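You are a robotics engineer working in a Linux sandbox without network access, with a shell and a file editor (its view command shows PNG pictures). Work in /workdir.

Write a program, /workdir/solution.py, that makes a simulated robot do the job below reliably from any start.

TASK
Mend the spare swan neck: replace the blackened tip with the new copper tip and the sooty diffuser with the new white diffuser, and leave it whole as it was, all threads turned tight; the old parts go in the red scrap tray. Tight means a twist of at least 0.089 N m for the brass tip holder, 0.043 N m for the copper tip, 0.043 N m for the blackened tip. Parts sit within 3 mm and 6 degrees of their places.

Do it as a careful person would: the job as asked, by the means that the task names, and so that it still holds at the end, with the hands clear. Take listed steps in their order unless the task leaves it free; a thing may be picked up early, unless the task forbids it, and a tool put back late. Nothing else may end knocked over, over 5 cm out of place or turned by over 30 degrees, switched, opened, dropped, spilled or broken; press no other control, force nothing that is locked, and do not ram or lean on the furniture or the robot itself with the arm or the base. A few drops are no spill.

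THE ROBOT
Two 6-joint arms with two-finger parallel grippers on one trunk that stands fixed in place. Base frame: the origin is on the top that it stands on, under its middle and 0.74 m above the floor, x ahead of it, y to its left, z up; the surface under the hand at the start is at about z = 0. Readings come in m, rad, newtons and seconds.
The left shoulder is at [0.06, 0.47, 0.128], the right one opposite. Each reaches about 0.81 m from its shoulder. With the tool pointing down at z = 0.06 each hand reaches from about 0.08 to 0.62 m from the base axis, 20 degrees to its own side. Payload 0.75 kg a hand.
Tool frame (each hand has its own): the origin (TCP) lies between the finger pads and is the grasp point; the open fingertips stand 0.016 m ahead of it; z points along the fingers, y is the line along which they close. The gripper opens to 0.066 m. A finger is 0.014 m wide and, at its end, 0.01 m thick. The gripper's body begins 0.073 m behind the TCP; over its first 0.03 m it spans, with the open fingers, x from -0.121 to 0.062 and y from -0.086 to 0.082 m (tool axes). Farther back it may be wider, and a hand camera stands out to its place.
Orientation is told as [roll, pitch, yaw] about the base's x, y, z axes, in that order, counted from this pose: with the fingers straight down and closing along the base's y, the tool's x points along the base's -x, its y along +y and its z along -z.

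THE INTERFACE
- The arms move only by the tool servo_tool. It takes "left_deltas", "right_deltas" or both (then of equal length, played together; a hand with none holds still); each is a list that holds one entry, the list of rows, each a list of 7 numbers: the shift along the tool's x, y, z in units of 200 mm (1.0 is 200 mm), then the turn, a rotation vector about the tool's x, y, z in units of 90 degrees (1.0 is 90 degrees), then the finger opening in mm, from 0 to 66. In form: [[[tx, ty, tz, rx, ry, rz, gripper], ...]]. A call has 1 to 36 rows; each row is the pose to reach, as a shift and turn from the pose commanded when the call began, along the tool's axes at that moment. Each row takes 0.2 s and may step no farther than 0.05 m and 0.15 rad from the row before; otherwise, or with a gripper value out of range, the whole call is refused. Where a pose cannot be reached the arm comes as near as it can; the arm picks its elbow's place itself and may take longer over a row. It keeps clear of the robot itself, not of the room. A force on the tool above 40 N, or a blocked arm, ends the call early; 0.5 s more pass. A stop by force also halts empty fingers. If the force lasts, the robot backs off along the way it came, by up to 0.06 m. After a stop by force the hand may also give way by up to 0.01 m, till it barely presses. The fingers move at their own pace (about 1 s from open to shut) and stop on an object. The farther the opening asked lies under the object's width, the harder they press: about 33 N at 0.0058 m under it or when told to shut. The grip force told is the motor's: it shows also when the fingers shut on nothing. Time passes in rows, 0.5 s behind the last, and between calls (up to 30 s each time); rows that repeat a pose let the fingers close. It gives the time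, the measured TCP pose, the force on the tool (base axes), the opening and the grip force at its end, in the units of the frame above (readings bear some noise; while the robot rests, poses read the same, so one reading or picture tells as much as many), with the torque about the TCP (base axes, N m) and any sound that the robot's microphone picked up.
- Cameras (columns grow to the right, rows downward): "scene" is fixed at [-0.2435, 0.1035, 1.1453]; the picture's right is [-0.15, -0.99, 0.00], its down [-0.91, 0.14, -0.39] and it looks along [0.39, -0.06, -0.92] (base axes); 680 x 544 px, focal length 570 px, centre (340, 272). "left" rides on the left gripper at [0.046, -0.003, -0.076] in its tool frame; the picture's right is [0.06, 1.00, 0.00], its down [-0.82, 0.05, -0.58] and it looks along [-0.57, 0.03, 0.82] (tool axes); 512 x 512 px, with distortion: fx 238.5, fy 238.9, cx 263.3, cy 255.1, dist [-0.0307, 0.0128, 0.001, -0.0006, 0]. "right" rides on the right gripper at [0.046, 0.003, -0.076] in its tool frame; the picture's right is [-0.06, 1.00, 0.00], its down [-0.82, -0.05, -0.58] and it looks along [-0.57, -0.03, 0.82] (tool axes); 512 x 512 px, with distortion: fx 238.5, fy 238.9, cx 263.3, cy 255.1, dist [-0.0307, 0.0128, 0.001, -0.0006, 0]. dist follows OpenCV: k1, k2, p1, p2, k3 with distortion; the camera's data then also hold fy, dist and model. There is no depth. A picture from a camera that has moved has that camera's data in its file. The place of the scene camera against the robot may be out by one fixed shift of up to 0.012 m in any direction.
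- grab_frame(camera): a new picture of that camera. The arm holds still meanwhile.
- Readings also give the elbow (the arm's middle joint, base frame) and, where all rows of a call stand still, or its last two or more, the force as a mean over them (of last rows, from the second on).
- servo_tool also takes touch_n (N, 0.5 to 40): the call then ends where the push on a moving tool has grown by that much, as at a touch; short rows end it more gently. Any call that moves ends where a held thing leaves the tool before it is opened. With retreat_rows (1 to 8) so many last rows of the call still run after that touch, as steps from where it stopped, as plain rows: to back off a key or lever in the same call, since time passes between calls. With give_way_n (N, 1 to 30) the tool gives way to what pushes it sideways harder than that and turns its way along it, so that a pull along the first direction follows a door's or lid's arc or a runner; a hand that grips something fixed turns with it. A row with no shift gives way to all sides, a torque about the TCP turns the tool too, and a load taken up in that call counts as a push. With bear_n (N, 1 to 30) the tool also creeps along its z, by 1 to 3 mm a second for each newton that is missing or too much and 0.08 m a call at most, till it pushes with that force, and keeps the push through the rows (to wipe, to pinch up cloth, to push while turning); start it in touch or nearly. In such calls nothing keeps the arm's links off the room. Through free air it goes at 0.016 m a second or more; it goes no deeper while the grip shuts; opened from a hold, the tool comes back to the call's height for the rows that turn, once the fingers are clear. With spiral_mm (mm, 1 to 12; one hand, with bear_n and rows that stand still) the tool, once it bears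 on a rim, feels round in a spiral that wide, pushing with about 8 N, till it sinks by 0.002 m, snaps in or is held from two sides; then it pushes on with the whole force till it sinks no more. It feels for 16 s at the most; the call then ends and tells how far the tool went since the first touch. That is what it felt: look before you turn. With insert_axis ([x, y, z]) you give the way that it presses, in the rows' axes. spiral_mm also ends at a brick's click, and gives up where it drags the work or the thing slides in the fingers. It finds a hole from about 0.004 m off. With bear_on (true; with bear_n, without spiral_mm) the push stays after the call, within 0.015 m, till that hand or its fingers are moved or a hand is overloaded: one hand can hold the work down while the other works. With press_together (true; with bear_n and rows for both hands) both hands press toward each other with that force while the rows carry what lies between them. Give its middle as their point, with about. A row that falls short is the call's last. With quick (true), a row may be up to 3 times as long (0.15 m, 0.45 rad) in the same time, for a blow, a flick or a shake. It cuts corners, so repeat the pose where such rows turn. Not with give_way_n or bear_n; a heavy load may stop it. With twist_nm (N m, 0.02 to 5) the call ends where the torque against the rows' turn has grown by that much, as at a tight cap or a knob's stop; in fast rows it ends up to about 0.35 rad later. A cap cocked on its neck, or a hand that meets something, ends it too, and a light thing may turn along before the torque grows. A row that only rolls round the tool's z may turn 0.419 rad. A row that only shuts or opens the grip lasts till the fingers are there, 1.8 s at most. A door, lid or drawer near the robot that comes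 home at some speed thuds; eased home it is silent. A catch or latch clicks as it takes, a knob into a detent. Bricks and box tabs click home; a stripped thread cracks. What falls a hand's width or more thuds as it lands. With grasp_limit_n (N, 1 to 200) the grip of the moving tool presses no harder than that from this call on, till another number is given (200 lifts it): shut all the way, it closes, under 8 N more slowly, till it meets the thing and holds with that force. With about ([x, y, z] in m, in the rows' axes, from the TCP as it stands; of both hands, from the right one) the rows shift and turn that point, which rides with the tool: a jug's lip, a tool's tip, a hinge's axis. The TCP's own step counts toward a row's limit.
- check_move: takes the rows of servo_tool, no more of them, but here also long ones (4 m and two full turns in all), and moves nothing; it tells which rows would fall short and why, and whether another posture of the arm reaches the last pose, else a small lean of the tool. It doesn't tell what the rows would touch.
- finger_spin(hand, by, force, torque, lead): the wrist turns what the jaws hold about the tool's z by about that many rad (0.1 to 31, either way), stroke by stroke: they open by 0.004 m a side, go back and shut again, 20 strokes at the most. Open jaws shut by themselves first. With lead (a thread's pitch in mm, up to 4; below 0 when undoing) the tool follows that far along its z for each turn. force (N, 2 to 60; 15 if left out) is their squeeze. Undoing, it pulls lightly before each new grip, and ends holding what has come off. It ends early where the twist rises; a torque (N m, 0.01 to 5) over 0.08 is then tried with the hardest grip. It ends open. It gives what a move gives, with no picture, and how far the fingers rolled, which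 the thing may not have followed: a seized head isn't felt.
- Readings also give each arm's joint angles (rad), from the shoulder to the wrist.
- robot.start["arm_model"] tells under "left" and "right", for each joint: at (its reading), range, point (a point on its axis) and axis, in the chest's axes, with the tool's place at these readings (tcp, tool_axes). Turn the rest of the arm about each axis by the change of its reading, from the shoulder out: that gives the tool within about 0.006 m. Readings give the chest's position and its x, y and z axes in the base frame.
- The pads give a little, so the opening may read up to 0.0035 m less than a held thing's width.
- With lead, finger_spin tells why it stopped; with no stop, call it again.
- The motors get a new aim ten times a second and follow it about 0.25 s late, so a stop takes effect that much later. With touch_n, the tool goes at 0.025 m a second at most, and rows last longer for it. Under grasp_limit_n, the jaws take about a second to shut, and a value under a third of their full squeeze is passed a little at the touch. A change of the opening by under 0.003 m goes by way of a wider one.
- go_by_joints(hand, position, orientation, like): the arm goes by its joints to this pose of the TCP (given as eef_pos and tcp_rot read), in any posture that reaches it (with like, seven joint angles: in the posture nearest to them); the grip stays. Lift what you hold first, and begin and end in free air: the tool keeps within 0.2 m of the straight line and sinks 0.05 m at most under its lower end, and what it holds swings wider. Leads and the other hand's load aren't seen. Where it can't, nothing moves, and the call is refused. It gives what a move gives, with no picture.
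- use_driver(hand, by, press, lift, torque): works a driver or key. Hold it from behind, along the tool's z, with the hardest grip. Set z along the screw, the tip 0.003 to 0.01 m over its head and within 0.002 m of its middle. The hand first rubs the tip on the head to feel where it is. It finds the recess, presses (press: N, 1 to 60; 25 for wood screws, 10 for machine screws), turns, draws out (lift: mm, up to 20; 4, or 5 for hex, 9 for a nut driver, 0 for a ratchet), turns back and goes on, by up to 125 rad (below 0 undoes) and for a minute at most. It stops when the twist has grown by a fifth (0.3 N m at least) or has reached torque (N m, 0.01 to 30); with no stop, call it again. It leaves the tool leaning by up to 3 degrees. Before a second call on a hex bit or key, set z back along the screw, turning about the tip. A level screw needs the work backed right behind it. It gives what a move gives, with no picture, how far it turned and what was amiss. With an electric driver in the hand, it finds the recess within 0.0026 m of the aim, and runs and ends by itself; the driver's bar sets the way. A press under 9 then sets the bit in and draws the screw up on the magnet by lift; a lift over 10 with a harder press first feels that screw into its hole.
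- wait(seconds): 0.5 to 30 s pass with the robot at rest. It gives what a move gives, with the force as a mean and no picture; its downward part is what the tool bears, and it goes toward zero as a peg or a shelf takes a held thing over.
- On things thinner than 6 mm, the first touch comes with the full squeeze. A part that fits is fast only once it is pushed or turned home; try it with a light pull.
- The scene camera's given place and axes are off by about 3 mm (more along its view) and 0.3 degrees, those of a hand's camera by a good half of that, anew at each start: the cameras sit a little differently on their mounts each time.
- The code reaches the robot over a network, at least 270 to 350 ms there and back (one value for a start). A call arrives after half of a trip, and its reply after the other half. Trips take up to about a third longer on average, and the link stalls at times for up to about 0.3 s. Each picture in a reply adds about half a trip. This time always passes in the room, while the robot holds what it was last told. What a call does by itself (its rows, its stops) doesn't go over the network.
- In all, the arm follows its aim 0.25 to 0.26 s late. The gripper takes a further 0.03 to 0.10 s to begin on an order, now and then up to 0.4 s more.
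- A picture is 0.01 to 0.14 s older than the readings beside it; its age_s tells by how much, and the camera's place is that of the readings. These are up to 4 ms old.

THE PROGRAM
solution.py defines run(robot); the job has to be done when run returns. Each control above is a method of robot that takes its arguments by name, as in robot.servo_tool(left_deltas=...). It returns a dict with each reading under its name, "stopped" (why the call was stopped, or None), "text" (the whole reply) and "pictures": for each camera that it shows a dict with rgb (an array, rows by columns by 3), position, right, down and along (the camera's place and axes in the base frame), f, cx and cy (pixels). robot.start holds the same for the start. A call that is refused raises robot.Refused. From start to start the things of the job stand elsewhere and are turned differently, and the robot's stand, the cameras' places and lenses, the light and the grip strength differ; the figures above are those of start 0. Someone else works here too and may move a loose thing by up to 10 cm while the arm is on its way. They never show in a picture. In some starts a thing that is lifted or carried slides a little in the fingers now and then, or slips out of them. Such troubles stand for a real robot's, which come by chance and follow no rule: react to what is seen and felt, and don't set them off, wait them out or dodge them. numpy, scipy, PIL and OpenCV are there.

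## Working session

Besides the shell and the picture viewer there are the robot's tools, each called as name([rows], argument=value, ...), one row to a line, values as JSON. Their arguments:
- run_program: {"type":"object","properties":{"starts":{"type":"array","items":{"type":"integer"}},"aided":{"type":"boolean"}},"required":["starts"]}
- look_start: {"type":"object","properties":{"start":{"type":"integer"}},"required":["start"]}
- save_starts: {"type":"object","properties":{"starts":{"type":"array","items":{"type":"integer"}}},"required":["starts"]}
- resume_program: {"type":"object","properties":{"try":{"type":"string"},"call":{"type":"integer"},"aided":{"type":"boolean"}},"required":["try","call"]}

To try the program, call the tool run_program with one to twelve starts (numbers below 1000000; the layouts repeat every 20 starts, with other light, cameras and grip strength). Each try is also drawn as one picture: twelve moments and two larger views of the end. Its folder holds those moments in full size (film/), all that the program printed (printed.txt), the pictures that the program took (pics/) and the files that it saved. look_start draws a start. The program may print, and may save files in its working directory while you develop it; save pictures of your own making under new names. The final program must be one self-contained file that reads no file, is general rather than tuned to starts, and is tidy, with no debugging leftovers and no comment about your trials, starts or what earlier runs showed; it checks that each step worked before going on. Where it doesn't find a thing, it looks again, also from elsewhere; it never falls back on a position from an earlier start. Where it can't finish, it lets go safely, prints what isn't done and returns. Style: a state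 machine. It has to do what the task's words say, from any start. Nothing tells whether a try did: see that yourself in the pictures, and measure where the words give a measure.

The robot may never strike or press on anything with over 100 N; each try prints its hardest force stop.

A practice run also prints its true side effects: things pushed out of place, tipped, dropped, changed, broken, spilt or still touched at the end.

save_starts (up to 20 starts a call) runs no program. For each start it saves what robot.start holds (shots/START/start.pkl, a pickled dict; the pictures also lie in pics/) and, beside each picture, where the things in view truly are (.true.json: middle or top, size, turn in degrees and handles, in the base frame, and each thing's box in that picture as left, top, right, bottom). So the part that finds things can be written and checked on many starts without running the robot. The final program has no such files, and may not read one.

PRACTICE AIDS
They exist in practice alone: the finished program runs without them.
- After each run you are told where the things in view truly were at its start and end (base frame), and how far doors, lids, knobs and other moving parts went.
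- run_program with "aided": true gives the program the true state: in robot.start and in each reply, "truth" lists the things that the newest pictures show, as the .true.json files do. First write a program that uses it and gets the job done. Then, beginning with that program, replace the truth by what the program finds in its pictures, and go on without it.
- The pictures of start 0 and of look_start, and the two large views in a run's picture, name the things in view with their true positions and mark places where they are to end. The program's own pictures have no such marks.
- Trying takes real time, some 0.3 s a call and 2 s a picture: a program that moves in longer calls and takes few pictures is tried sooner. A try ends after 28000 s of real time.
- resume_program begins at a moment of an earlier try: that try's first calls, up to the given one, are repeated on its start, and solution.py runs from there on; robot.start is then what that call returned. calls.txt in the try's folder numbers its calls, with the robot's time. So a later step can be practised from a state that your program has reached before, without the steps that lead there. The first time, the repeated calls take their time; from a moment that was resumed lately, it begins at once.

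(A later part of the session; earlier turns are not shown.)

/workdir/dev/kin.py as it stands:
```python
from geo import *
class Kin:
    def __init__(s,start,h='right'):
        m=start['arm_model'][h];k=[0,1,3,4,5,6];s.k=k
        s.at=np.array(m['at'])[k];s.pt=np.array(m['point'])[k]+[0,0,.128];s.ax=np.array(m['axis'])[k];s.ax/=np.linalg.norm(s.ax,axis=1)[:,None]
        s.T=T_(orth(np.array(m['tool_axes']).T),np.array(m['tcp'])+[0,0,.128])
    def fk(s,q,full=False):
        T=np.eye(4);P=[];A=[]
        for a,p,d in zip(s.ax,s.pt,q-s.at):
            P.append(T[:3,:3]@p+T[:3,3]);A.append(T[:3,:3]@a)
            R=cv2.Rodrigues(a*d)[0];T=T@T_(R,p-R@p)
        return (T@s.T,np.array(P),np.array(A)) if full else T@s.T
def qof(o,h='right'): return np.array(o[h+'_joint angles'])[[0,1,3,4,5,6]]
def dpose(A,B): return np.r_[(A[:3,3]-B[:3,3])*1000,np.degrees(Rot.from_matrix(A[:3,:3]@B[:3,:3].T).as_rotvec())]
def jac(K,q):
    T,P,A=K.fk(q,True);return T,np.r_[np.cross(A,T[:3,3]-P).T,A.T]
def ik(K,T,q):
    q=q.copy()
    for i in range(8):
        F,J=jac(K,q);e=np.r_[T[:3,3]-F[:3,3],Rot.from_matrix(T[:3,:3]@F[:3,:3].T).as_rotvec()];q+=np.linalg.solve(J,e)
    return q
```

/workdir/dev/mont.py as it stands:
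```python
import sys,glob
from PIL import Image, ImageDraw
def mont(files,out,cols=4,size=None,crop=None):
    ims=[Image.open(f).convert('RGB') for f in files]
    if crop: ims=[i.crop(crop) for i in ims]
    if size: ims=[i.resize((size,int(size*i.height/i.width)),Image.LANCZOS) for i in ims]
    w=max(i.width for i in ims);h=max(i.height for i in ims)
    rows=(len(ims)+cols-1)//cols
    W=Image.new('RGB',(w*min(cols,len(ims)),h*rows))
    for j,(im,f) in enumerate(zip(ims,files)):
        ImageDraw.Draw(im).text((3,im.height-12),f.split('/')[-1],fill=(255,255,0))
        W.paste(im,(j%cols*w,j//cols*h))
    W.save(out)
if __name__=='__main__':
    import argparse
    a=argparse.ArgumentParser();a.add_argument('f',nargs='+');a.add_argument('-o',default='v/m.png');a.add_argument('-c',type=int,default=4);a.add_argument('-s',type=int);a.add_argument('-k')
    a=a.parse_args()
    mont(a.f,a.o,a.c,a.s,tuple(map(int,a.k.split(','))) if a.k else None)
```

resume_program(try="runs/011_start2", call=101, aided=true)

```text
start 2: the program ran to its end; ended at 247 s after 32 calls; force stops 0; side effects: none; picture: runs/012_start2/film.png
truly, at the start (base frame, m): swan neck holder middle [0.197, -0.062, 0.075], turned -143.0 degrees; white diffuser middle [0.168, -0.227, 0.028], turned -92.0 degrees; copper tip middle [0.087, -0.198, 0.015], turned -148.0 degrees; nickel gas shroud middle [0.176, -0.078, 0.154], turned -143.0 degrees; blackened tip middle [0.176, -0.078, 0.179], turned -143.0 degrees; red scrap tray top [0.137, 0.149, 0.004], turned -69.0 degrees; spares board middle [0.167, -0.255, 0.013], turned -92.0 degrees; neck leaflet middle [0.449, -0.071, 0.133], turned -101.0 degrees
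truly, at the end (base frame, m): swan neck holder middle [0.174, -0.06, 0.075], turned -156.0 degrees; white diffuser middle [0.168, -0.227, 0.028], turned -92.0 degrees; brass tip holder middle [0.15, -0.071, 0.157], turned 179.0 degrees; copper tip middle [0.087, -0.198, 0.015], turned -148.0 degrees; nickel gas shroud middle [0.294, -0.268, 0.042], turned -145.0 degrees; sooty diffuser middle [0.15, -0.071, 0.136], turned -156.0 degrees; red scrap tray top [0.137, 0.149, 0.004], turned -69.0 degrees; spares board middle [0.167, -0.255, 0.013], turned -92.0 degrees; red scrap tray middle [0.137, 0.149, 0.014], turned -69.0 degrees; neck leaflet middle [0.449, -0.071, 0.133], turned -101.0 degrees
  go [ 1.   0.  -2.9 -0.3  0.  -0. ]
grip 6 t 190.7 [176.9 -77.8 187.6] [ -0.2  -0.2 -86.7] F [1.3, 2.7, -5.2] T [0.02, -0.05, -0.02] w 0.0085 33.5 None
rolled 7 t 195.3 [177.6 -77.9 188.7] [   0.2   -0.2 -126.9] F [2.5, 3.9, -4.1] T [0.0, -0.08, 0.0] w 0.0085 33.2 None
  roll -159.6 Tz 0.0 w 0.0085 [] [('brass', [0.176, -0.078, 0.157], -169.0, 0), ('black', [0.176, -0.078, 0.18], 160.0, 0)]
pull 9 t 198.6 [176.4 -79.9 196.7] [   0.3   -1.1 -126.2] F [-0.4, -3.8, -24.3] T [0.14, -0.05, -0.02] w 0.0085 33.0 None
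  roll -160.3 Tz -0.02 w 0.0085 [] [('black', [0.175, -0.079, 0.18], 161.0, 0)]
  go [-0.6  0.8 -2.6 -0.3  0.   0. ]
grip 17 t 214.1 [175.1 -77.  188.7] [ -0.1  -0.3 -86.7] F [0.7, 2.9, -4.8] T [0.1, -0.14, 0.01] w 0.0086 33.0 None
rolled 18 t 218.7 [172.4 -77.7 190. ] [   0.1   -0.5 -126.5] F [-0.9, 3.0, -13.7] T [0.07, 0.01, -0.01] w 0.0086 32.5 None
  roll -159.4 Tz -0.01 w 0.0086 [] [('brass', [0.169, -0.08, 0.157], -170.0, 0), ('black', [0.169, -0.08, 0.181], 125.0, 0)]
pull 20 t 222.2 [173.9 -79.  197.4] [   0.6   -1.2 -126.1] F [-1.1, -3.6, -23.9] T [0.18, -0.03, 0.02] w 0.0086 33.2 None
  roll -159.9 Tz 0.02 w 0.0086 [] [('black', [0.171, -0.081, 0.182], 128.0, 1)]
  go [ 0.6  0.6 -1.7  0.1 -0.3 -0. ]
grip 28 t 237.8 [168.2 -73.7 192.8] [ -0.6   0.7 -86.7] F [-0.5, -1.6, -1.0] T [-0.11, 0.0, 0.06] w 0.0 25.2 None
rolled 29 t 242.5 [167.3 -72.  194.7] [  -1.1    0.4 -126.4] F [0.0, -0.6, 0.8] T [-0.15, 0.02, 0.02] w 0.0 25.6 None
  roll -159.0 Tz 0.02 w 0.0 [] [('brass', [0.15, -0.071, 0.157], 179.0, 0)]
pull 31 t 245.9 [167.4 -71.1 206.9] [  -1.3    0.5 -125.6] F [0.4, -0.8, -0.8] T [0.09, -0.02, -0.01] w 0.0 25.9 None
  roll -159.8 Tz -0.01 w 0.0 [] []
```

```bash
cd /workdir; R=$(ls -d runs/* | tail -1); cat $R/printed.txt | cut -c1-190 | head -16
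```

```text
  go [ 1.   0.  -2.9 -0.3  0.  -0. ]
grip 6 t 190.7 [176.9 -77.8 187.6] [ -0.2  -0.2 -86.7] F [1.3, 2.7, -5.2] T [0.02, -0.05, -0.02] w 0.0085 33.5 None
rolled 7 t 195.3 [177.6 -77.9 188.7] [   0.2   -0.2 -126.9] F [2.5, 3.9, -4.1] T [0.0, -0.08, 0.0] w 0.0085 33.2 None
  roll -159.6 Tz 0.0 w 0.0085 [] [('brass', [0.176, -0.078, 0.157], -169.0, 0), ('black', [0.176, -0.078, 0.18], 160.0, 0)]
pull 9 t 198.6 [176.4 -79.9 196.7] [   0.3   -1.1 -126.2] F [-0.4, -3.8, -24.3] T [0.14, -0.05, -0.02] w 0.0085 33.0 None
  roll -160.3 Tz -0.02 w 0.0085 [] [('black', [0.175, -0.079, 0.18], 161.0, 0)]
  go [-0.6  0.8 -2.6 -0.3  0.   0. ]
grip 17 t 214.1 [175.1 -77.  188.7] [ -0.1  -0.3 -86.7] F [0.7, 2.9, -4.8] T [0.1, -0.14, 0.01] w 0.0086 33.0 None
rolled 18 t 218.7 [172.4 -77.7 190. ] [   0.1   -0.5 -126.5] F [-0.9, 3.0, -13.7] T [0.07, 0.01, -0.01] w 0.0086 32.5 None
  roll -159.4 Tz -0.01 w 0.0086 [] [('brass', [0.169, -0.08, 0.157], -170.0, 0), ('black', [0.169, -0.08, 0.181], 125.0, 0)]
pull 20 t 222.2 [173.9 -79.  197.4] [   0.6   -1.2 -126.1] F [-1.1, -3.6, -23.9] T [0.18, -0.03, 0.02] w 0.0086 33.2 None
  roll -159.9 Tz 0.02 w 0.0086 [] [('black', [0.171, -0.081, 0.182], 128.0, 1)]
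  go [ 0.6  0.6 -1.7  0.1 -0.3 -0. ]
grip 28 t 237.8 [168.2 -73.7 192.8] [ -0.6   0.7 -86.7] F [-0.5, -1.6, -1.0] T [-0.11, 0.0, 0.06] w 0.0 25.2 None
rolled 29 t 242.5 [167.3 -72.  194.7] [  -1.1    0.4 -126.4] F [0.0, -0.6, 0.8] T [-0.15, 0.02, 0.02] w 0.0 25.6 None
  roll -159.0 Tz 0.02 w 0.0 [] [('brass', [0.15, -0.071, 0.157], 179.0, 0)]
```

```bash
cd /workdir; R=runs/012_start2; python3 dev/mont.py $(ls $R/pics/*right.png | tail -7) -c 4 -k 110,40,410,340 -s 450; cd dev; python3 - <<'EOF'
from kin import *
np.set_printoptions(precision=3,suppress=True,linewidth=200)
log=pickle.load(open('../runs/012_start2/log.pkl','rb'))
for i,(n,kw,o) in enumerate(log):
    if 'right_eef_pos' in o and i<29: print(i,n[:4],qof(o),o['right_eef_pos'],o['right_ft_force'],o['right_wrist_torque'],o['right_width'])
EOF
```

```text
0 star [ 1.293  0.183  1.478 -0.003  1.484 -0.349] [0.1732, -0.0744, 0.1852] [0.0, -2.6, 3.7] [0.06, -0.1, -0.07] 0.0083
1 serv [ 1.297  0.185  1.478 -0.003  1.484 -0.351] [0.1723, -0.0741, 0.1849] [0.2, 0.3, 1.0] [-0.09, 0.04, 0.0] 0.0205
2 serv [1.299 0.185 1.478 0.    1.48  2.784] [0.1714, -0.0736, 0.1845] [-0.7, 0.1, 1.1] [-0.03, -0.01, 0.01] 0.0205
3 serv [1.299 0.185 1.48  0.002 1.48  2.805] [0.1709, -0.0734, 0.1844] [0.9, 0.8, -0.2] [-0.04, -0.02, 0.0] 0.0205
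4 serv [ 1.293  0.192  1.492 -0.007  1.475  2.803] [0.174, -0.0759, 0.1778] [0.0, -1.1, -2.2] [0.1, -0.02, 0.01] 0.0205
5 serv [ 1.293  0.183  1.482 -0.002  1.478  2.8  ] [0.1733, -0.0744, 0.184] [0.7, 0.4, -1.2] [0.13, -0.04, 0.0] 0.0205
6 serv [1.293 0.183 1.48  0.    1.478 2.8  ] [0.1732, -0.0742, 0.1845] [1.3, 2.7, -5.2] [0.02, -0.05, -0.02] 0.0085
7 serv [ 1.292  0.182  1.478 -0.003  1.48  -2.786] [0.1739, -0.0743, 0.1856] [2.5, 3.9, -4.1] [0.0, -0.08, 0.0] 0.0085
9 serv [ 1.292  0.185  1.449 -0.002  1.524 -2.798] [0.1728, -0.0763, 0.1935] [-0.4, -3.8, -24.3] [0.14, -0.05, -0.02] 0.0085
11 serv [ 1.292  0.169  1.471  0.002  1.499 -2.798] [0.1722, -0.0769, 0.1929] [-0.5, -4.2, 5.2] [-0.33, 0.08, 0.0] 0.0085
12 serv [ 1.293  0.169  1.471  0.002  1.492 -2.798] [0.1722, -0.0753, 0.193] [0.3, 1.2, 0.1] [-0.1, 0.06, 0.05] 0.0207
13 serv [1.295 0.169 1.471 0.002 1.485 2.786] [0.1721, -0.0742, 0.1932] [-0.5, 2.0, -0.1] [-0.01, -0.04, 0.03] 0.0207
14 serv [1.293 0.169 1.473 0.003 1.485 2.806] [0.1716, -0.0743, 0.1929] [0.0, 2.8, 1.4] [-0.07, 0.04, 0.01] 0.0207
15 serv [ 1.292  0.195  1.489 -0.005  1.477  2.803] [0.1744, -0.0756, 0.1766] [0.7, -0.2, -1.3] [0.06, -0.04, 0.03] 0.0207
16 serv [ 1.297  0.185  1.477 -0.003  1.484  2.801] [0.1717, -0.0736, 0.1851] [0.6, 0.9, -1.8] [0.12, -0.03, 0.05] 0.0207
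17 serv [ 1.299  0.183  1.477 -0.002  1.484  2.801] [0.1714, -0.0734, 0.1855] [0.7, 2.9, -4.8] [0.1, -0.14, 0.01] 0.0086
18 serv [ 1.302  0.18   1.477  0.     1.489 -2.782] [0.1687, -0.0742, 0.1869] [-0.9, 3.0, -13.7] [0.07, 0.01, -0.01] 0.0086
20 serv [ 1.3    0.187  1.443 -0.003  1.531 -2.791] [0.1702, -0.0754, 0.1942] [-1.1, -3.6, -23.9] [0.18, -0.03, 0.02] 0.0086
22 serv [ 1.302  0.178  1.459 -0.003  1.518 -2.793] [0.1688, -0.0765, 0.1932] [-3.4, -7.8, 3.7] [-0.33, 0.01, 0.0] 0.0086
23 serv [ 1.302  0.178  1.463  0.     1.492 -2.793] [0.1694, -0.0722, 0.1923] [1.2, 3.3, 1.4] [-0.09, 0.03, 0.0] 0.0206
24 serv [ 1.292  0.171  1.468 -0.007  1.501  2.784] [0.1742, -0.077, 0.1936] [1.3, -5.3, -1.0] [-0.18, -0.02, 0.11] 0.0205
25 serv [ 1.292  0.171  1.468 -0.005  1.496  2.794] [0.174, -0.0761, 0.1936] [1.3, -8.7, 7.8] [-0.28, 0.09, 0.25] 0.0203
26 serv [ 1.29   0.173  1.491 -0.01   1.473  2.81 ] [0.1755, -0.0764, 0.1858] [2.6, -8.4, 4.3] [-0.23, 0.05, 0.19] 0.0199
27 serv [ 1.297  0.178  1.48  -0.007  1.477  2.801] [0.1729, -0.0738, 0.187] [2.9, -8.5, -6.4] [-0.02, -0.17, 0.11] 0.0201
28 serv [1.309 0.178 1.47  0.012 1.482 2.813] [0.1645, -0.0702, 0.1897] [-0.5, -1.6, -1.0] [-0.11, 0.0, 0.06] 0.0
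```

View /workdir/v/m.png

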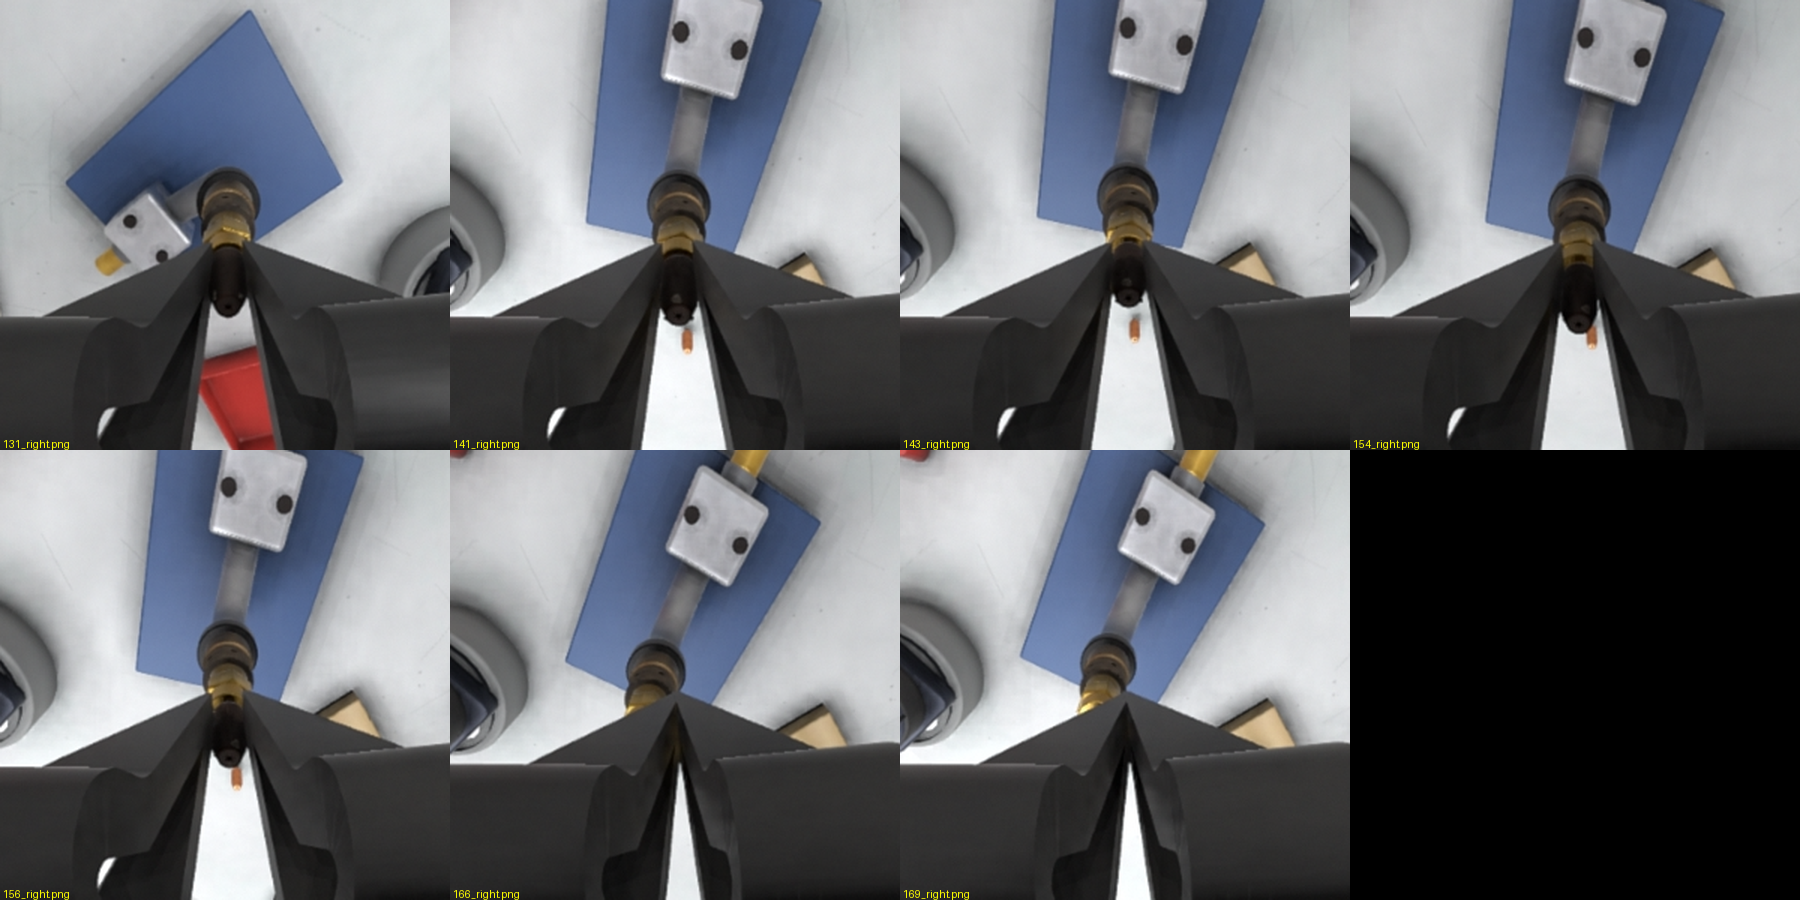

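```bash
cd /workdir; ls; ls dev runs; cat dev/geo.py; cat dev/kin.py
```

```text
dev
pics
runs
shots
solution.py
start0
v
dev:
V.pkl
V2.pkl
V3.pkl
arm0.py
base.py
fit.py
geo.py
kin.py
mont.py
s2.py
t1.py
t2.py
t3.py
t4.py
t5.py
t6.py
t7.py
t8.py
t9.py

runs:
002_start19
003_start0
004_start0
004_start2
005_start0
006_start2
007_start2
008_start2
009_start2
010_start2
011_start2
012_start2
import numpy as np, cv2, pickle
from scipy.spatial.transform import Rotation as Rot
from scipy.optimize import least_squares
from scipy.ndimage import map_coordinates
R0 = np.diag([-1., 1., -1.])
def rpy2R(rpy): return Rot.from_euler('xyz', rpy).as_matrix() @ R0
def T_(R,p):
    T=np.eye(4);T[:3,:3]=R;T[:3,3]=p;return T
def Rz(a): return Rot.from_rotvec([0,0,a]).as_matrix()
def orth(M):
    u,_,v=np.linalg.svd(M);return u@v
def camT(p): return T_(orth(np.stack([p['right'],p['down'],p['along']],1)),p['position'])
def proj(p,T,X):
    X=np.atleast_2d(X);c=(X-T[:3,3])@T[:3,:3]
    x=c[:,0]/c[:,2];y=c[:,1]/c[:,2]
    if 'dist' in p:
        k1,k2,p1,p2,k3=p['dist'];r=x*x+y*y;s=1+k1*r+k2*r*r+k3*r**3
        x,y=x*s+2*p1*x*y+p2*(r+2*x*x),y*s+p1*(r+2*y*y)+2*p2*x*y
    return np.stack([p['f']*x+p['cx'],p.get('fy',p['f'])*y+p['cy']],1)
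def ray(p,T,uv):
    uv=np.atleast_2d(uv).astype(float)
    K=np.array([[p['f'],0,p['cx']],[0,p.get('fy',p['f']),p['cy']],[0,0,1]])
    n=cv2.undistortPoints(uv[:,None],K,np.array(p.get('dist',np.zeros(5)),float))[:,0]
    return np.c_[n,np.ones(len(n))]@T[:3,:3].T
def onz(p,T,uv,z):
    d=ray(p,T,uv);return T[:3,3]+d*((z-T[2,3])/d[:,2])[:,None]
def pics(log,cam='right'):
    out=[];last=None
    for i,(n,kw,o) in enumerate(log):
        if 'right_eef_pos' in o: last=o
        if cam in o['pictures']: out.append((i,o['pictures'][cam],last,o.get('truth')))
    return out
def toolT(o,h='right'): return T_(rpy2R(o[h+'_tcp_rot']),o[h+'_eef_pos'])
def dT(x): return T_(Rot.from_rotvec(x[3:6]).as_matrix(),x[:3])
from geo import *
class Kin:
    def __init__(s,start,h='right'):
        m=start['arm_model'][h];k=[0,1,3,4,5,6];s.k=k
        s.at=np.array(m['at'])[k];s.pt=np.array(m['point'])[k]+[0,0,.128];s.ax=np.array(m['axis'])[k];s.ax/=np.linalg.norm(s.ax,axis=1)[:,None]
        s.T=T_(orth(np.array(m['tool_axes']).T),np.array(m['tcp'])+[0,0,.128])
    def fk(s,q,full=False):
        T=np.eye(4);P=[];A=[]
        for a,p,d in zip(s.ax,s.pt,q-s.at):
            P.append(T[:3,:3]@p+T[:3,3]);A.append(T[:3,:3]@a)
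            R=cv2.Rodrigues(a*d)[0];T=T@T_(R,p-R@p)
        return (T@s.T,np.array(P),np.array(A)) if full else T@s.T
def qof(o,h='right'): return np.array(o[h+'_joint angles'])[[0,1,3,4,5,6]]
def dpose(A,B): return np.r_[(A[:3,3]-B[:3,3])*1000,np.degrees(Rot.from_matrix(A[:3,:3]@B[:3,:3].T).as_rotvec())]
def jac(K,q):
    T,P,A=K.fk(q,True);return T,np.r_[np.cross(A,T[:3,3]-P).T,A.T]
def ik(K,T,q):
    q=q.copy()
    for i in range(8):
        F,J=jac(K,q);e=np.r_[T[:3,3]-F[:3,3],Rot.from_matrix(T[:3,:3]@F[:3,:3].T).as_rotvec()];q+=np.linalg.solve(J,e)
    return q
```

```bash
cd /workdir; cat dev/arm0.py; cat dev/s2.py; echo ------; tail -n 60 solution.py
```

```text
import numpy as np, pickle, time, os, cv2
from scipy.spatial.transform import Rotation as Rot
np.set_printoptions(precision=1,suppress=True,linewidth=200)
R0 = np.diag([-1., 1., -1.])
def rpy2R(rpy): return Rot.from_euler('xyz', rpy).as_matrix() @ R0
def T_(R,p):
    T=np.eye(4);T[:3,:3]=R;T[:3,3]=p;return T
def orth(M):
    u,_,v=np.linalg.svd(M);return u@v
def dT(x): return T_(Rot.from_rotvec(x[3:6]).as_matrix(),x[:3])
def toolT(o,h='right'): return T_(rpy2R(o[h+'_tcp_rot']),o[h+'_eef_pos'])
def qof(o,h='right'): return np.array(o[h+'_joint angles'])[[0,1,3,4,5,6]]
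def dpose(A,B): return np.r_[(A[:3,3]-B[:3,3])*1000,np.degrees(Rot.from_matrix(A[:3,:3]@B[:3,:3].T).as_rotvec())]
def P(p,yaw,pitch=0): return T_(rpy2R([0,pitch,yaw]),p)
inv=np.linalg.inv
class Kin:
    def __init__(s,m):
        k=[0,1,3,4,5,6]
        s.at=np.array(m['at'])[k];s.pt=np.array(m['point'])[k]+[0,0,.128];s.ax=np.array(m['axis'])[k];s.ax/=np.linalg.norm(s.ax,axis=1)[:,None]
        s.T=T_(orth(np.array(m['tool_axes']).T),np.array(m['tcp'])+[0,0,.128])
    def fk(s,q,full=False):
        T=np.eye(4);P=[];A=[]
        for a,p,d in zip(s.ax,s.pt,q-s.at):
            P.append(T[:3,:3]@p+T[:3,3]);A.append(T[:3,:3]@a)
            R=cv2.Rodrigues(a*d)[0];T=T@T_(R,p-R@p)
        return (T@s.T,np.array(P),np.array(A)) if full else T@s.T
    def ik(s,T,q):
        q=q.copy()
        for i in range(30):
            F,P,A=s.fk(q,True);J=np.r_[np.cross(A,F[:3,3]-P).T,A.T]
            e=np.r_[T[:3,3]-F[:3,3],Rot.from_matrix(T[:3,:3]@F[:3,:3].T).as_rotvec()];d=np.linalg.solve(J,e)
            q+=d/max(1,abs(d).max()/.4)
            if abs(d).max()<1e-6: break
        return q
BAND=np.array([5,14,9,4,5,6])*1e-3
class Arm:
    def __init__(s,robot,model,g):
        s.r=robot;s.o=robot.start;s.K=Kin(model);s.g=g;s.log=[];s.o=s.o if 'right_width' in s.o else s.call('wait',seconds=.5);s.grip=0. if s.o['right_grip_force']>3 else min(66.,s.o['right_width']*1000//1)
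        s.log=[('start',{},robot.start)];s.C=toolT(s.o)
    def call(s,name,**kw):
        o=getattr(s.r,name)(**kw)
        if 'right_eef_pos' in o: s.o=o
        s.log.append((name,kw,o));return o
    def q(s): return s.K.ik(toolT(s.o),qof(s.o))
    def dq(s,q):
        T,P,A=s.K.fk(q,True);g=s.g
        tau=np.cross(P[4]-P,[0,0,-1]);tau=(tau*A).sum(1)
        return g[:6]+np.r_[0,g[6]*tau[1],g[7]*tau[2],0,0,0]
    def true(s): q=s.q();return s.K.fk(q+s.dq(q))
    def qfor(s,T):
        qt=s.K.ik(T,s.q());q=qt
        for i in range(3): q=qt-s.dq(q)
        return q
    def send(s,Ts,grip=None,**kw):
        if grip is not None: s.grip=grip
        while Ts:
            part,Ts=Ts[:36],Ts[36:];rows=[]
            for T in part:
                D=inv(s.C)@T;rows.append([float(x) for x in np.r_[D[:3,3]/.2,Rot.from_matrix(D[:3,:3]).as_rotvec()/(np.pi/2),s.grip]])
            o=s.call('servo_tool',right_deltas=[rows],**kw);s.C=part[-1]
            if o['stopped']: s.C=toolT(o);break
        return o
    def path(s,A,B,step=.025):
        D=inv(A)@B;r=Rot.from_matrix(D[:3,:3]).as_rotvec();n=int(max(1,np.ceil(np.linalg.norm(D[:3,3])/step),np.ceil(np.linalg.norm(r)/.12)))
        return [A@dT(np.r_[D[:3,3],r]*(i+1)/n) for i in range(n)]
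    def dither(s,qc,a0=1.8,a1=.5,n=12,per=2):
        return [s.K.fk(qc+BAND*a*(-1)**i) for i,a in enumerate(np.linspace(a0,a1,n)) for k in range(per)]+[s.K.fk(qc)]
    def shift(s,T):
        qc=s.K.ik(s.C,s.q());return qc+s.qfor(T)-s.q()
    def move(s,T,step=.025,**kw): return s.send(s.path(s.C,s.K.fk(s.shift(T)),step),**kw)
    def fine(s,T,n=3,tol=.5):
        for i in range(n):
            qc=s.shift(T) if i else s.K.ik(s.C,s.q())
            s.send(s.dither(qc));e=dpose(s.true(),T);print('  fine',e)
            if np.linalg.norm(e[:3])<tol: break
    def rel(s,d,step=.025,hold=0,**kw):
        B=s.C.copy();B[:3,3]+=d;return s.send(s.path(s.C,B,step)+[B]*hold,**kw)
    def fingers(s,w,**kw): return s.send([s.C]*2,grip=w,**kw)
    def pic(s,cam='right'): return s.call('grab_frame',camera=cam)
    def show(s,tag=''):
        o=s.o;T=s.true();print(tag,len(s.log)-1,'t',o['clock'],T[:3,3]*1000,np.degrees(Rot.from_matrix(T[:3,:3]@R0.T).as_euler('xyz')),'F',o['right_ft_force'],'T',o['right_wrist_torque'],'w',o['right_width'],o['right_grip_force'],o['stopped'])
        ex=[l for l in o['text'].split('\n') if not l.startswith(('left','right_','chest','clock','right joints'))]
        if ex: print('   >>',ex)
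    def tr(s,*names):
        o=s.log[-1][2]
        for t in o.get('truth',[]):
            if any(n in t['name'] for n in names): print('   truth',t['name'],t.get('centre'),t['size'],t['yaw'],t.get('tilt'),t.get('foot_top_z'))
    def save(s): pickle.dump(s.log,open('log.pkl','wb'))
WIDTH=np.array([12,38,22,10,13,13])*1e-3
def _fine(s,T,n=5,tol=.4,way=(0,0,-1),back=.008,ramp=4,first=True,verbose=True):
    for i in range(n):
        qt=s.qfor(T);B=T.copy();B[:3,3]+=np.array(way)*.01;sg=np.where(s.qfor(B)-qt>=0,1.,-1.);sg[[0,3,5]]=1
        qc=s.shift(T) if (i or not first) else s.K.ik(s.C,s.q())
        b=-sg*(WIDTH+back)
        s.send([s.K.fk(qc+b*f) for f in [1,1,1]+list(np.linspace(1,0,ramp+2)[1:]**1.5)+[0]]);e=dpose(s.true(),T)
        if verbose: print('  fine',e,(s.q()-qt)*1000,sg)
        if np.linalg.norm(e[:2])<tol and abs(e[2])<2*tol: break
Arm.fine=_fine
def _go(s,T,step=.01,n=3,tol=.5,way=(0,0,-1)):
    s.move(T,step);s.fine(T,n=n,tol=tol,first=False,verbose=False,way=way);print('  go',dpose(s.true(),T))
Arm.go=_go
def _spin(s,**kw):
    s.call('finger_spin',hand='right',**kw);s.C=toolT(s.o);s.grip=0. if s.o['right_grip_force']>3 else s.o['right_width']*1000;s.show('spin')
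Arm.spin=_spin
def _roll(s,ang,rate=.02,dz=0,hold=0,**kw):
    n=int(np.ceil(abs(ang)/rate));A=s.C
    return s.send([A@dT(np.r_[0,0,dz,0,0,ang]*(i+1)/n) for i in range(n)]+[A@dT(np.r_[0,0,dz,0,0,ang])]*hold,**kw)
Arm.roll=_roll
def _yw(s,*names):
    s.pic();o=s.o
    print('  roll %.1f'%np.degrees(qof(o)[5]),'Tz',o['right_wrist_torque'][2],'w',o['right_width'],[l for l in o['text'].split('\n') if l.startswith(('heard','stopped'))],[(t['name'][:5],t['centre'],t['yaw'],t['tilt']) for t in s.log[-1][2]['truth'] if any(n in t['name'] for n in names)])
Arm.yw=_yw
def _rollto(s,q6,**kw):
    return s.roll(q6-qof(s.o)[5],**kw)
Arm.rollto=_rollto
def Tq6(a,p,q6):
    q=a.qfor(P(p,1.2));return P(p,1.2-(q6-q[5]))
MODEL={'at': [0.31817, -0.21712, 0.0, 1.39399, -0.00105, 1.97257, 0.31678], 'range': [[-3.05433, 3.05433], [-1.81514, 1.22173], [0.0, 0.0], [0.03491, 3.10669], [-3.05433, 3.05433], [-1.8326, 2.19911], [-3.05433, 3.05433]], 'point': [[0.06, -0.47, -0.048], [0.06, -0.47, 0.0], [0.06, -0.47, 0.0], [0.0539, -0.472, 0.3058], [0.2293, -0.4143, 0.3826], [0.317, -0.3854, 0.421], [0.3163, -0.3857, 0.3162]], 'axis': [[0.0, 0.0, 1.0], [-0.3128, 0.9498, 0.0], [0.0, 0.0, 0.0], [-0.3128, 0.9498, 0.0], [0.8771, 0.2888, 0.3838], [-0.3124, 0.95, -0.001], [-0.0071, -0.0034, -1.0]], 'slides': [False, False, False, False, False, False, False], 'tcp': [0.3157, -0.3861, 0.2212], 'tool_axes': [[-1.0, 0.0, 0.0063], [-0.0001, 1.0, -0.0034], [-0.0063, -0.0034, -1.0]]}
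G=np.radians([-0.69,-0.28,0.45,0.12,0.61,-0.24,-0.32,-1.63])
N=np.array([.176,-.078,0])
------
        for i in range(n):
            qc=s.shift(T) if i else s.K.ik(s.C,s.q())
            s.send(s.dither(qc));e=dpose(s.true(),T);print('  fine',e)
            if np.linalg.norm(e[:3])<tol: break
    def rel(s,d,step=.025,hold=0,**kw):
        B=s.C.copy();B[:3,3]+=d;return s.send(s.path(s.C,B,step)+[B]*hold,**kw)
    def fingers(s,w,**kw): return s.send([s.C]*2,grip=w,**kw)
    def pic(s,cam='right'): return s.call('grab_frame',camera=cam)
    def show(s,tag=''):
        o=s.o;T=s.true();print(tag,len(s.log)-1,'t',o['clock'],T[:3,3]*1000,np.degrees(Rot.from_matrix(T[:3,:3]@R0.T).as_euler('xyz')),'F',o['right_ft_force'],'T',o['right_wrist_torque'],'w',o['right_width'],o['right_grip_force'],o['stopped'])
        ex=[l for l in o['text'].split('\n') if not l.startswith(('left','right_','chest','clock','right joints'))]
        if ex: print('   >>',ex)
    def tr(s,*names):
        o=s.log[-1][2]
        for t in o.get('truth',[]):
            if any(n in t['name'] for n in names): print('   truth',t['name'],t.get('centre'),t['size'],t['yaw'],t.get('tilt'),t.get('foot_top_z'))
    def save(s): pickle.dump(s.log,open('log.pkl','wb'))
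WIDTH=np.array([12,38,22,10,13,13])*1e-3
def _fine(s,T,n=5,tol=.4,way=(0,0,-1),back=.008,ramp=4,first=True,verbose=True):
    for i in range(n):
        qt=s.qfor(T);B=T.copy();B[:3,3]+=np.array(way)*.01;sg=np.where(s.qfor(B)-qt>=0,1.,-1.);sg[[0,3,5]]=1
        qc=s.shift(T) if (i or not first) else s.K.ik(s.C,s.q())
        b=-sg*(WIDTH+back)
        s.send([s.K.fk(qc+b*f) for f in [1,1,1]+list(np.linspace(1,0,ramp+2)[1:]**1.5)+[0]]);e=dpose(s.true(),T)
        if verbose: print('  fine',e,(s.q()-qt)*1000,sg)
        if np.linalg.norm(e[:2])<tol and abs(e[2])<2*tol: break
Arm.fine=_fine
def _go(s,T,step=.01,n=3,tol=.5,way=(0,0,-1)):
    s.move(T,step);s.fine(T,n=n,tol=tol,first=False,verbose=False,way=way);print('  go',dpose(s.true(),T))
Arm.go=_go
def _spin(s,**kw):
    s.call('finger_spin',hand='right',**kw);s.C=toolT(s.o);s.grip=0. if s.o['right_grip_force']>3 else s.o['right_width']*1000;s.show('spin')
Arm.spin=_spin
def _roll(s,ang,rate=.02,dz=0,hold=0,**kw):
    n=int(np.ceil(abs(ang)/rate));A=s.C
    return s.send([A@dT(np.r_[0,0,dz,0,0,ang]*(i+1)/n) for i in range(n)]+[A@dT(np.r_[0,0,dz,0,0,ang])]*hold,**kw)
Arm.roll=_roll
def _yw(s,*names):
    s.pic();o=s.o
    print('  roll %.1f'%np.degrees(qof(o)[5]),'Tz',o['right_wrist_torque'][2],'w',o['right_width'],[l for l in o['text'].split('\n') if l.startswith(('heard','stopped'))],[(t['name'][:5],t['centre'],t['yaw'],t['tilt']) for t in s.log[-1][2]['truth'] if any(n in t['name'] for n in names)])
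Arm.yw=_yw
def _rollto(s,q6,**kw):
    return s.roll(q6-qof(s.o)[5],**kw)
Arm.rollto=_rollto
def Tq6(a,p,q6):
    q=a.qfor(P(p,1.2));return P(p,1.2-(q6-q[5]))
MODEL={'at': [0.31817, -0.21712, 0.0, 1.39399, -0.00105, 1.97257, 0.31678], 'range': [[-3.05433, 3.05433], [-1.81514, 1.22173], [0.0, 0.0], [0.03491, 3.10669], [-3.05433, 3.05433], [-1.8326, 2.19911], [-3.05433, 3.05433]], 'point': [[0.06, -0.47, -0.048], [0.06, -0.47, 0.0], [0.06, -0.47, 0.0], [0.0539, -0.472, 0.3058], [0.2293, -0.4143, 0.3826], [0.317, -0.3854, 0.421], [0.3163, -0.3857, 0.3162]], 'axis': [[0.0, 0.0, 1.0], [-0.3128, 0.9498, 0.0], [0.0, 0.0, 0.0], [-0.3128, 0.9498, 0.0], [0.8771, 0.2888, 0.3838], [-0.3124, 0.95, -0.001], [-0.0071, -0.0034, -1.0]], 'slides': [False, False, False, False, False, False, False], 'tcp': [0.3157, -0.3861, 0.2212], 'tool_axes': [[-1.0, 0.0, 0.0063], [-0.0001, 1.0, -0.0034], [-0.0063, -0.0034, -1.0]]}
G=np.radians([-0.69,-0.28,0.45,0.12,0.61,-0.24,-0.32,-1.63])
N=np.array([.176,-.078,0])
def run(robot):
    a=Arm(robot,MODEL,G)
    z=.190
    for k in range(9):
        a.fingers(20);a.rollto(2.8,rate=.4)
        a.go(Tq6(a,N+[0,0,z],2.8),n=2,way=(0,0,1));a.fingers(0);a.show('grip')
        a.roll(-5.6,rate=.3,dz=-.0009);a.show('rolled');a.yw('black','brass');z+=.0009
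        z0=a.true()[2,3];a.rel([0,0,.014],step=.002,hold=2);a.show('pull');a.yw('black')
        if a.true()[2,3]-z0>.006 and a.o['right_ft_force'][2]>-5: break
        a.rel([0,0,-.014],step=.004)
    a.save()
```

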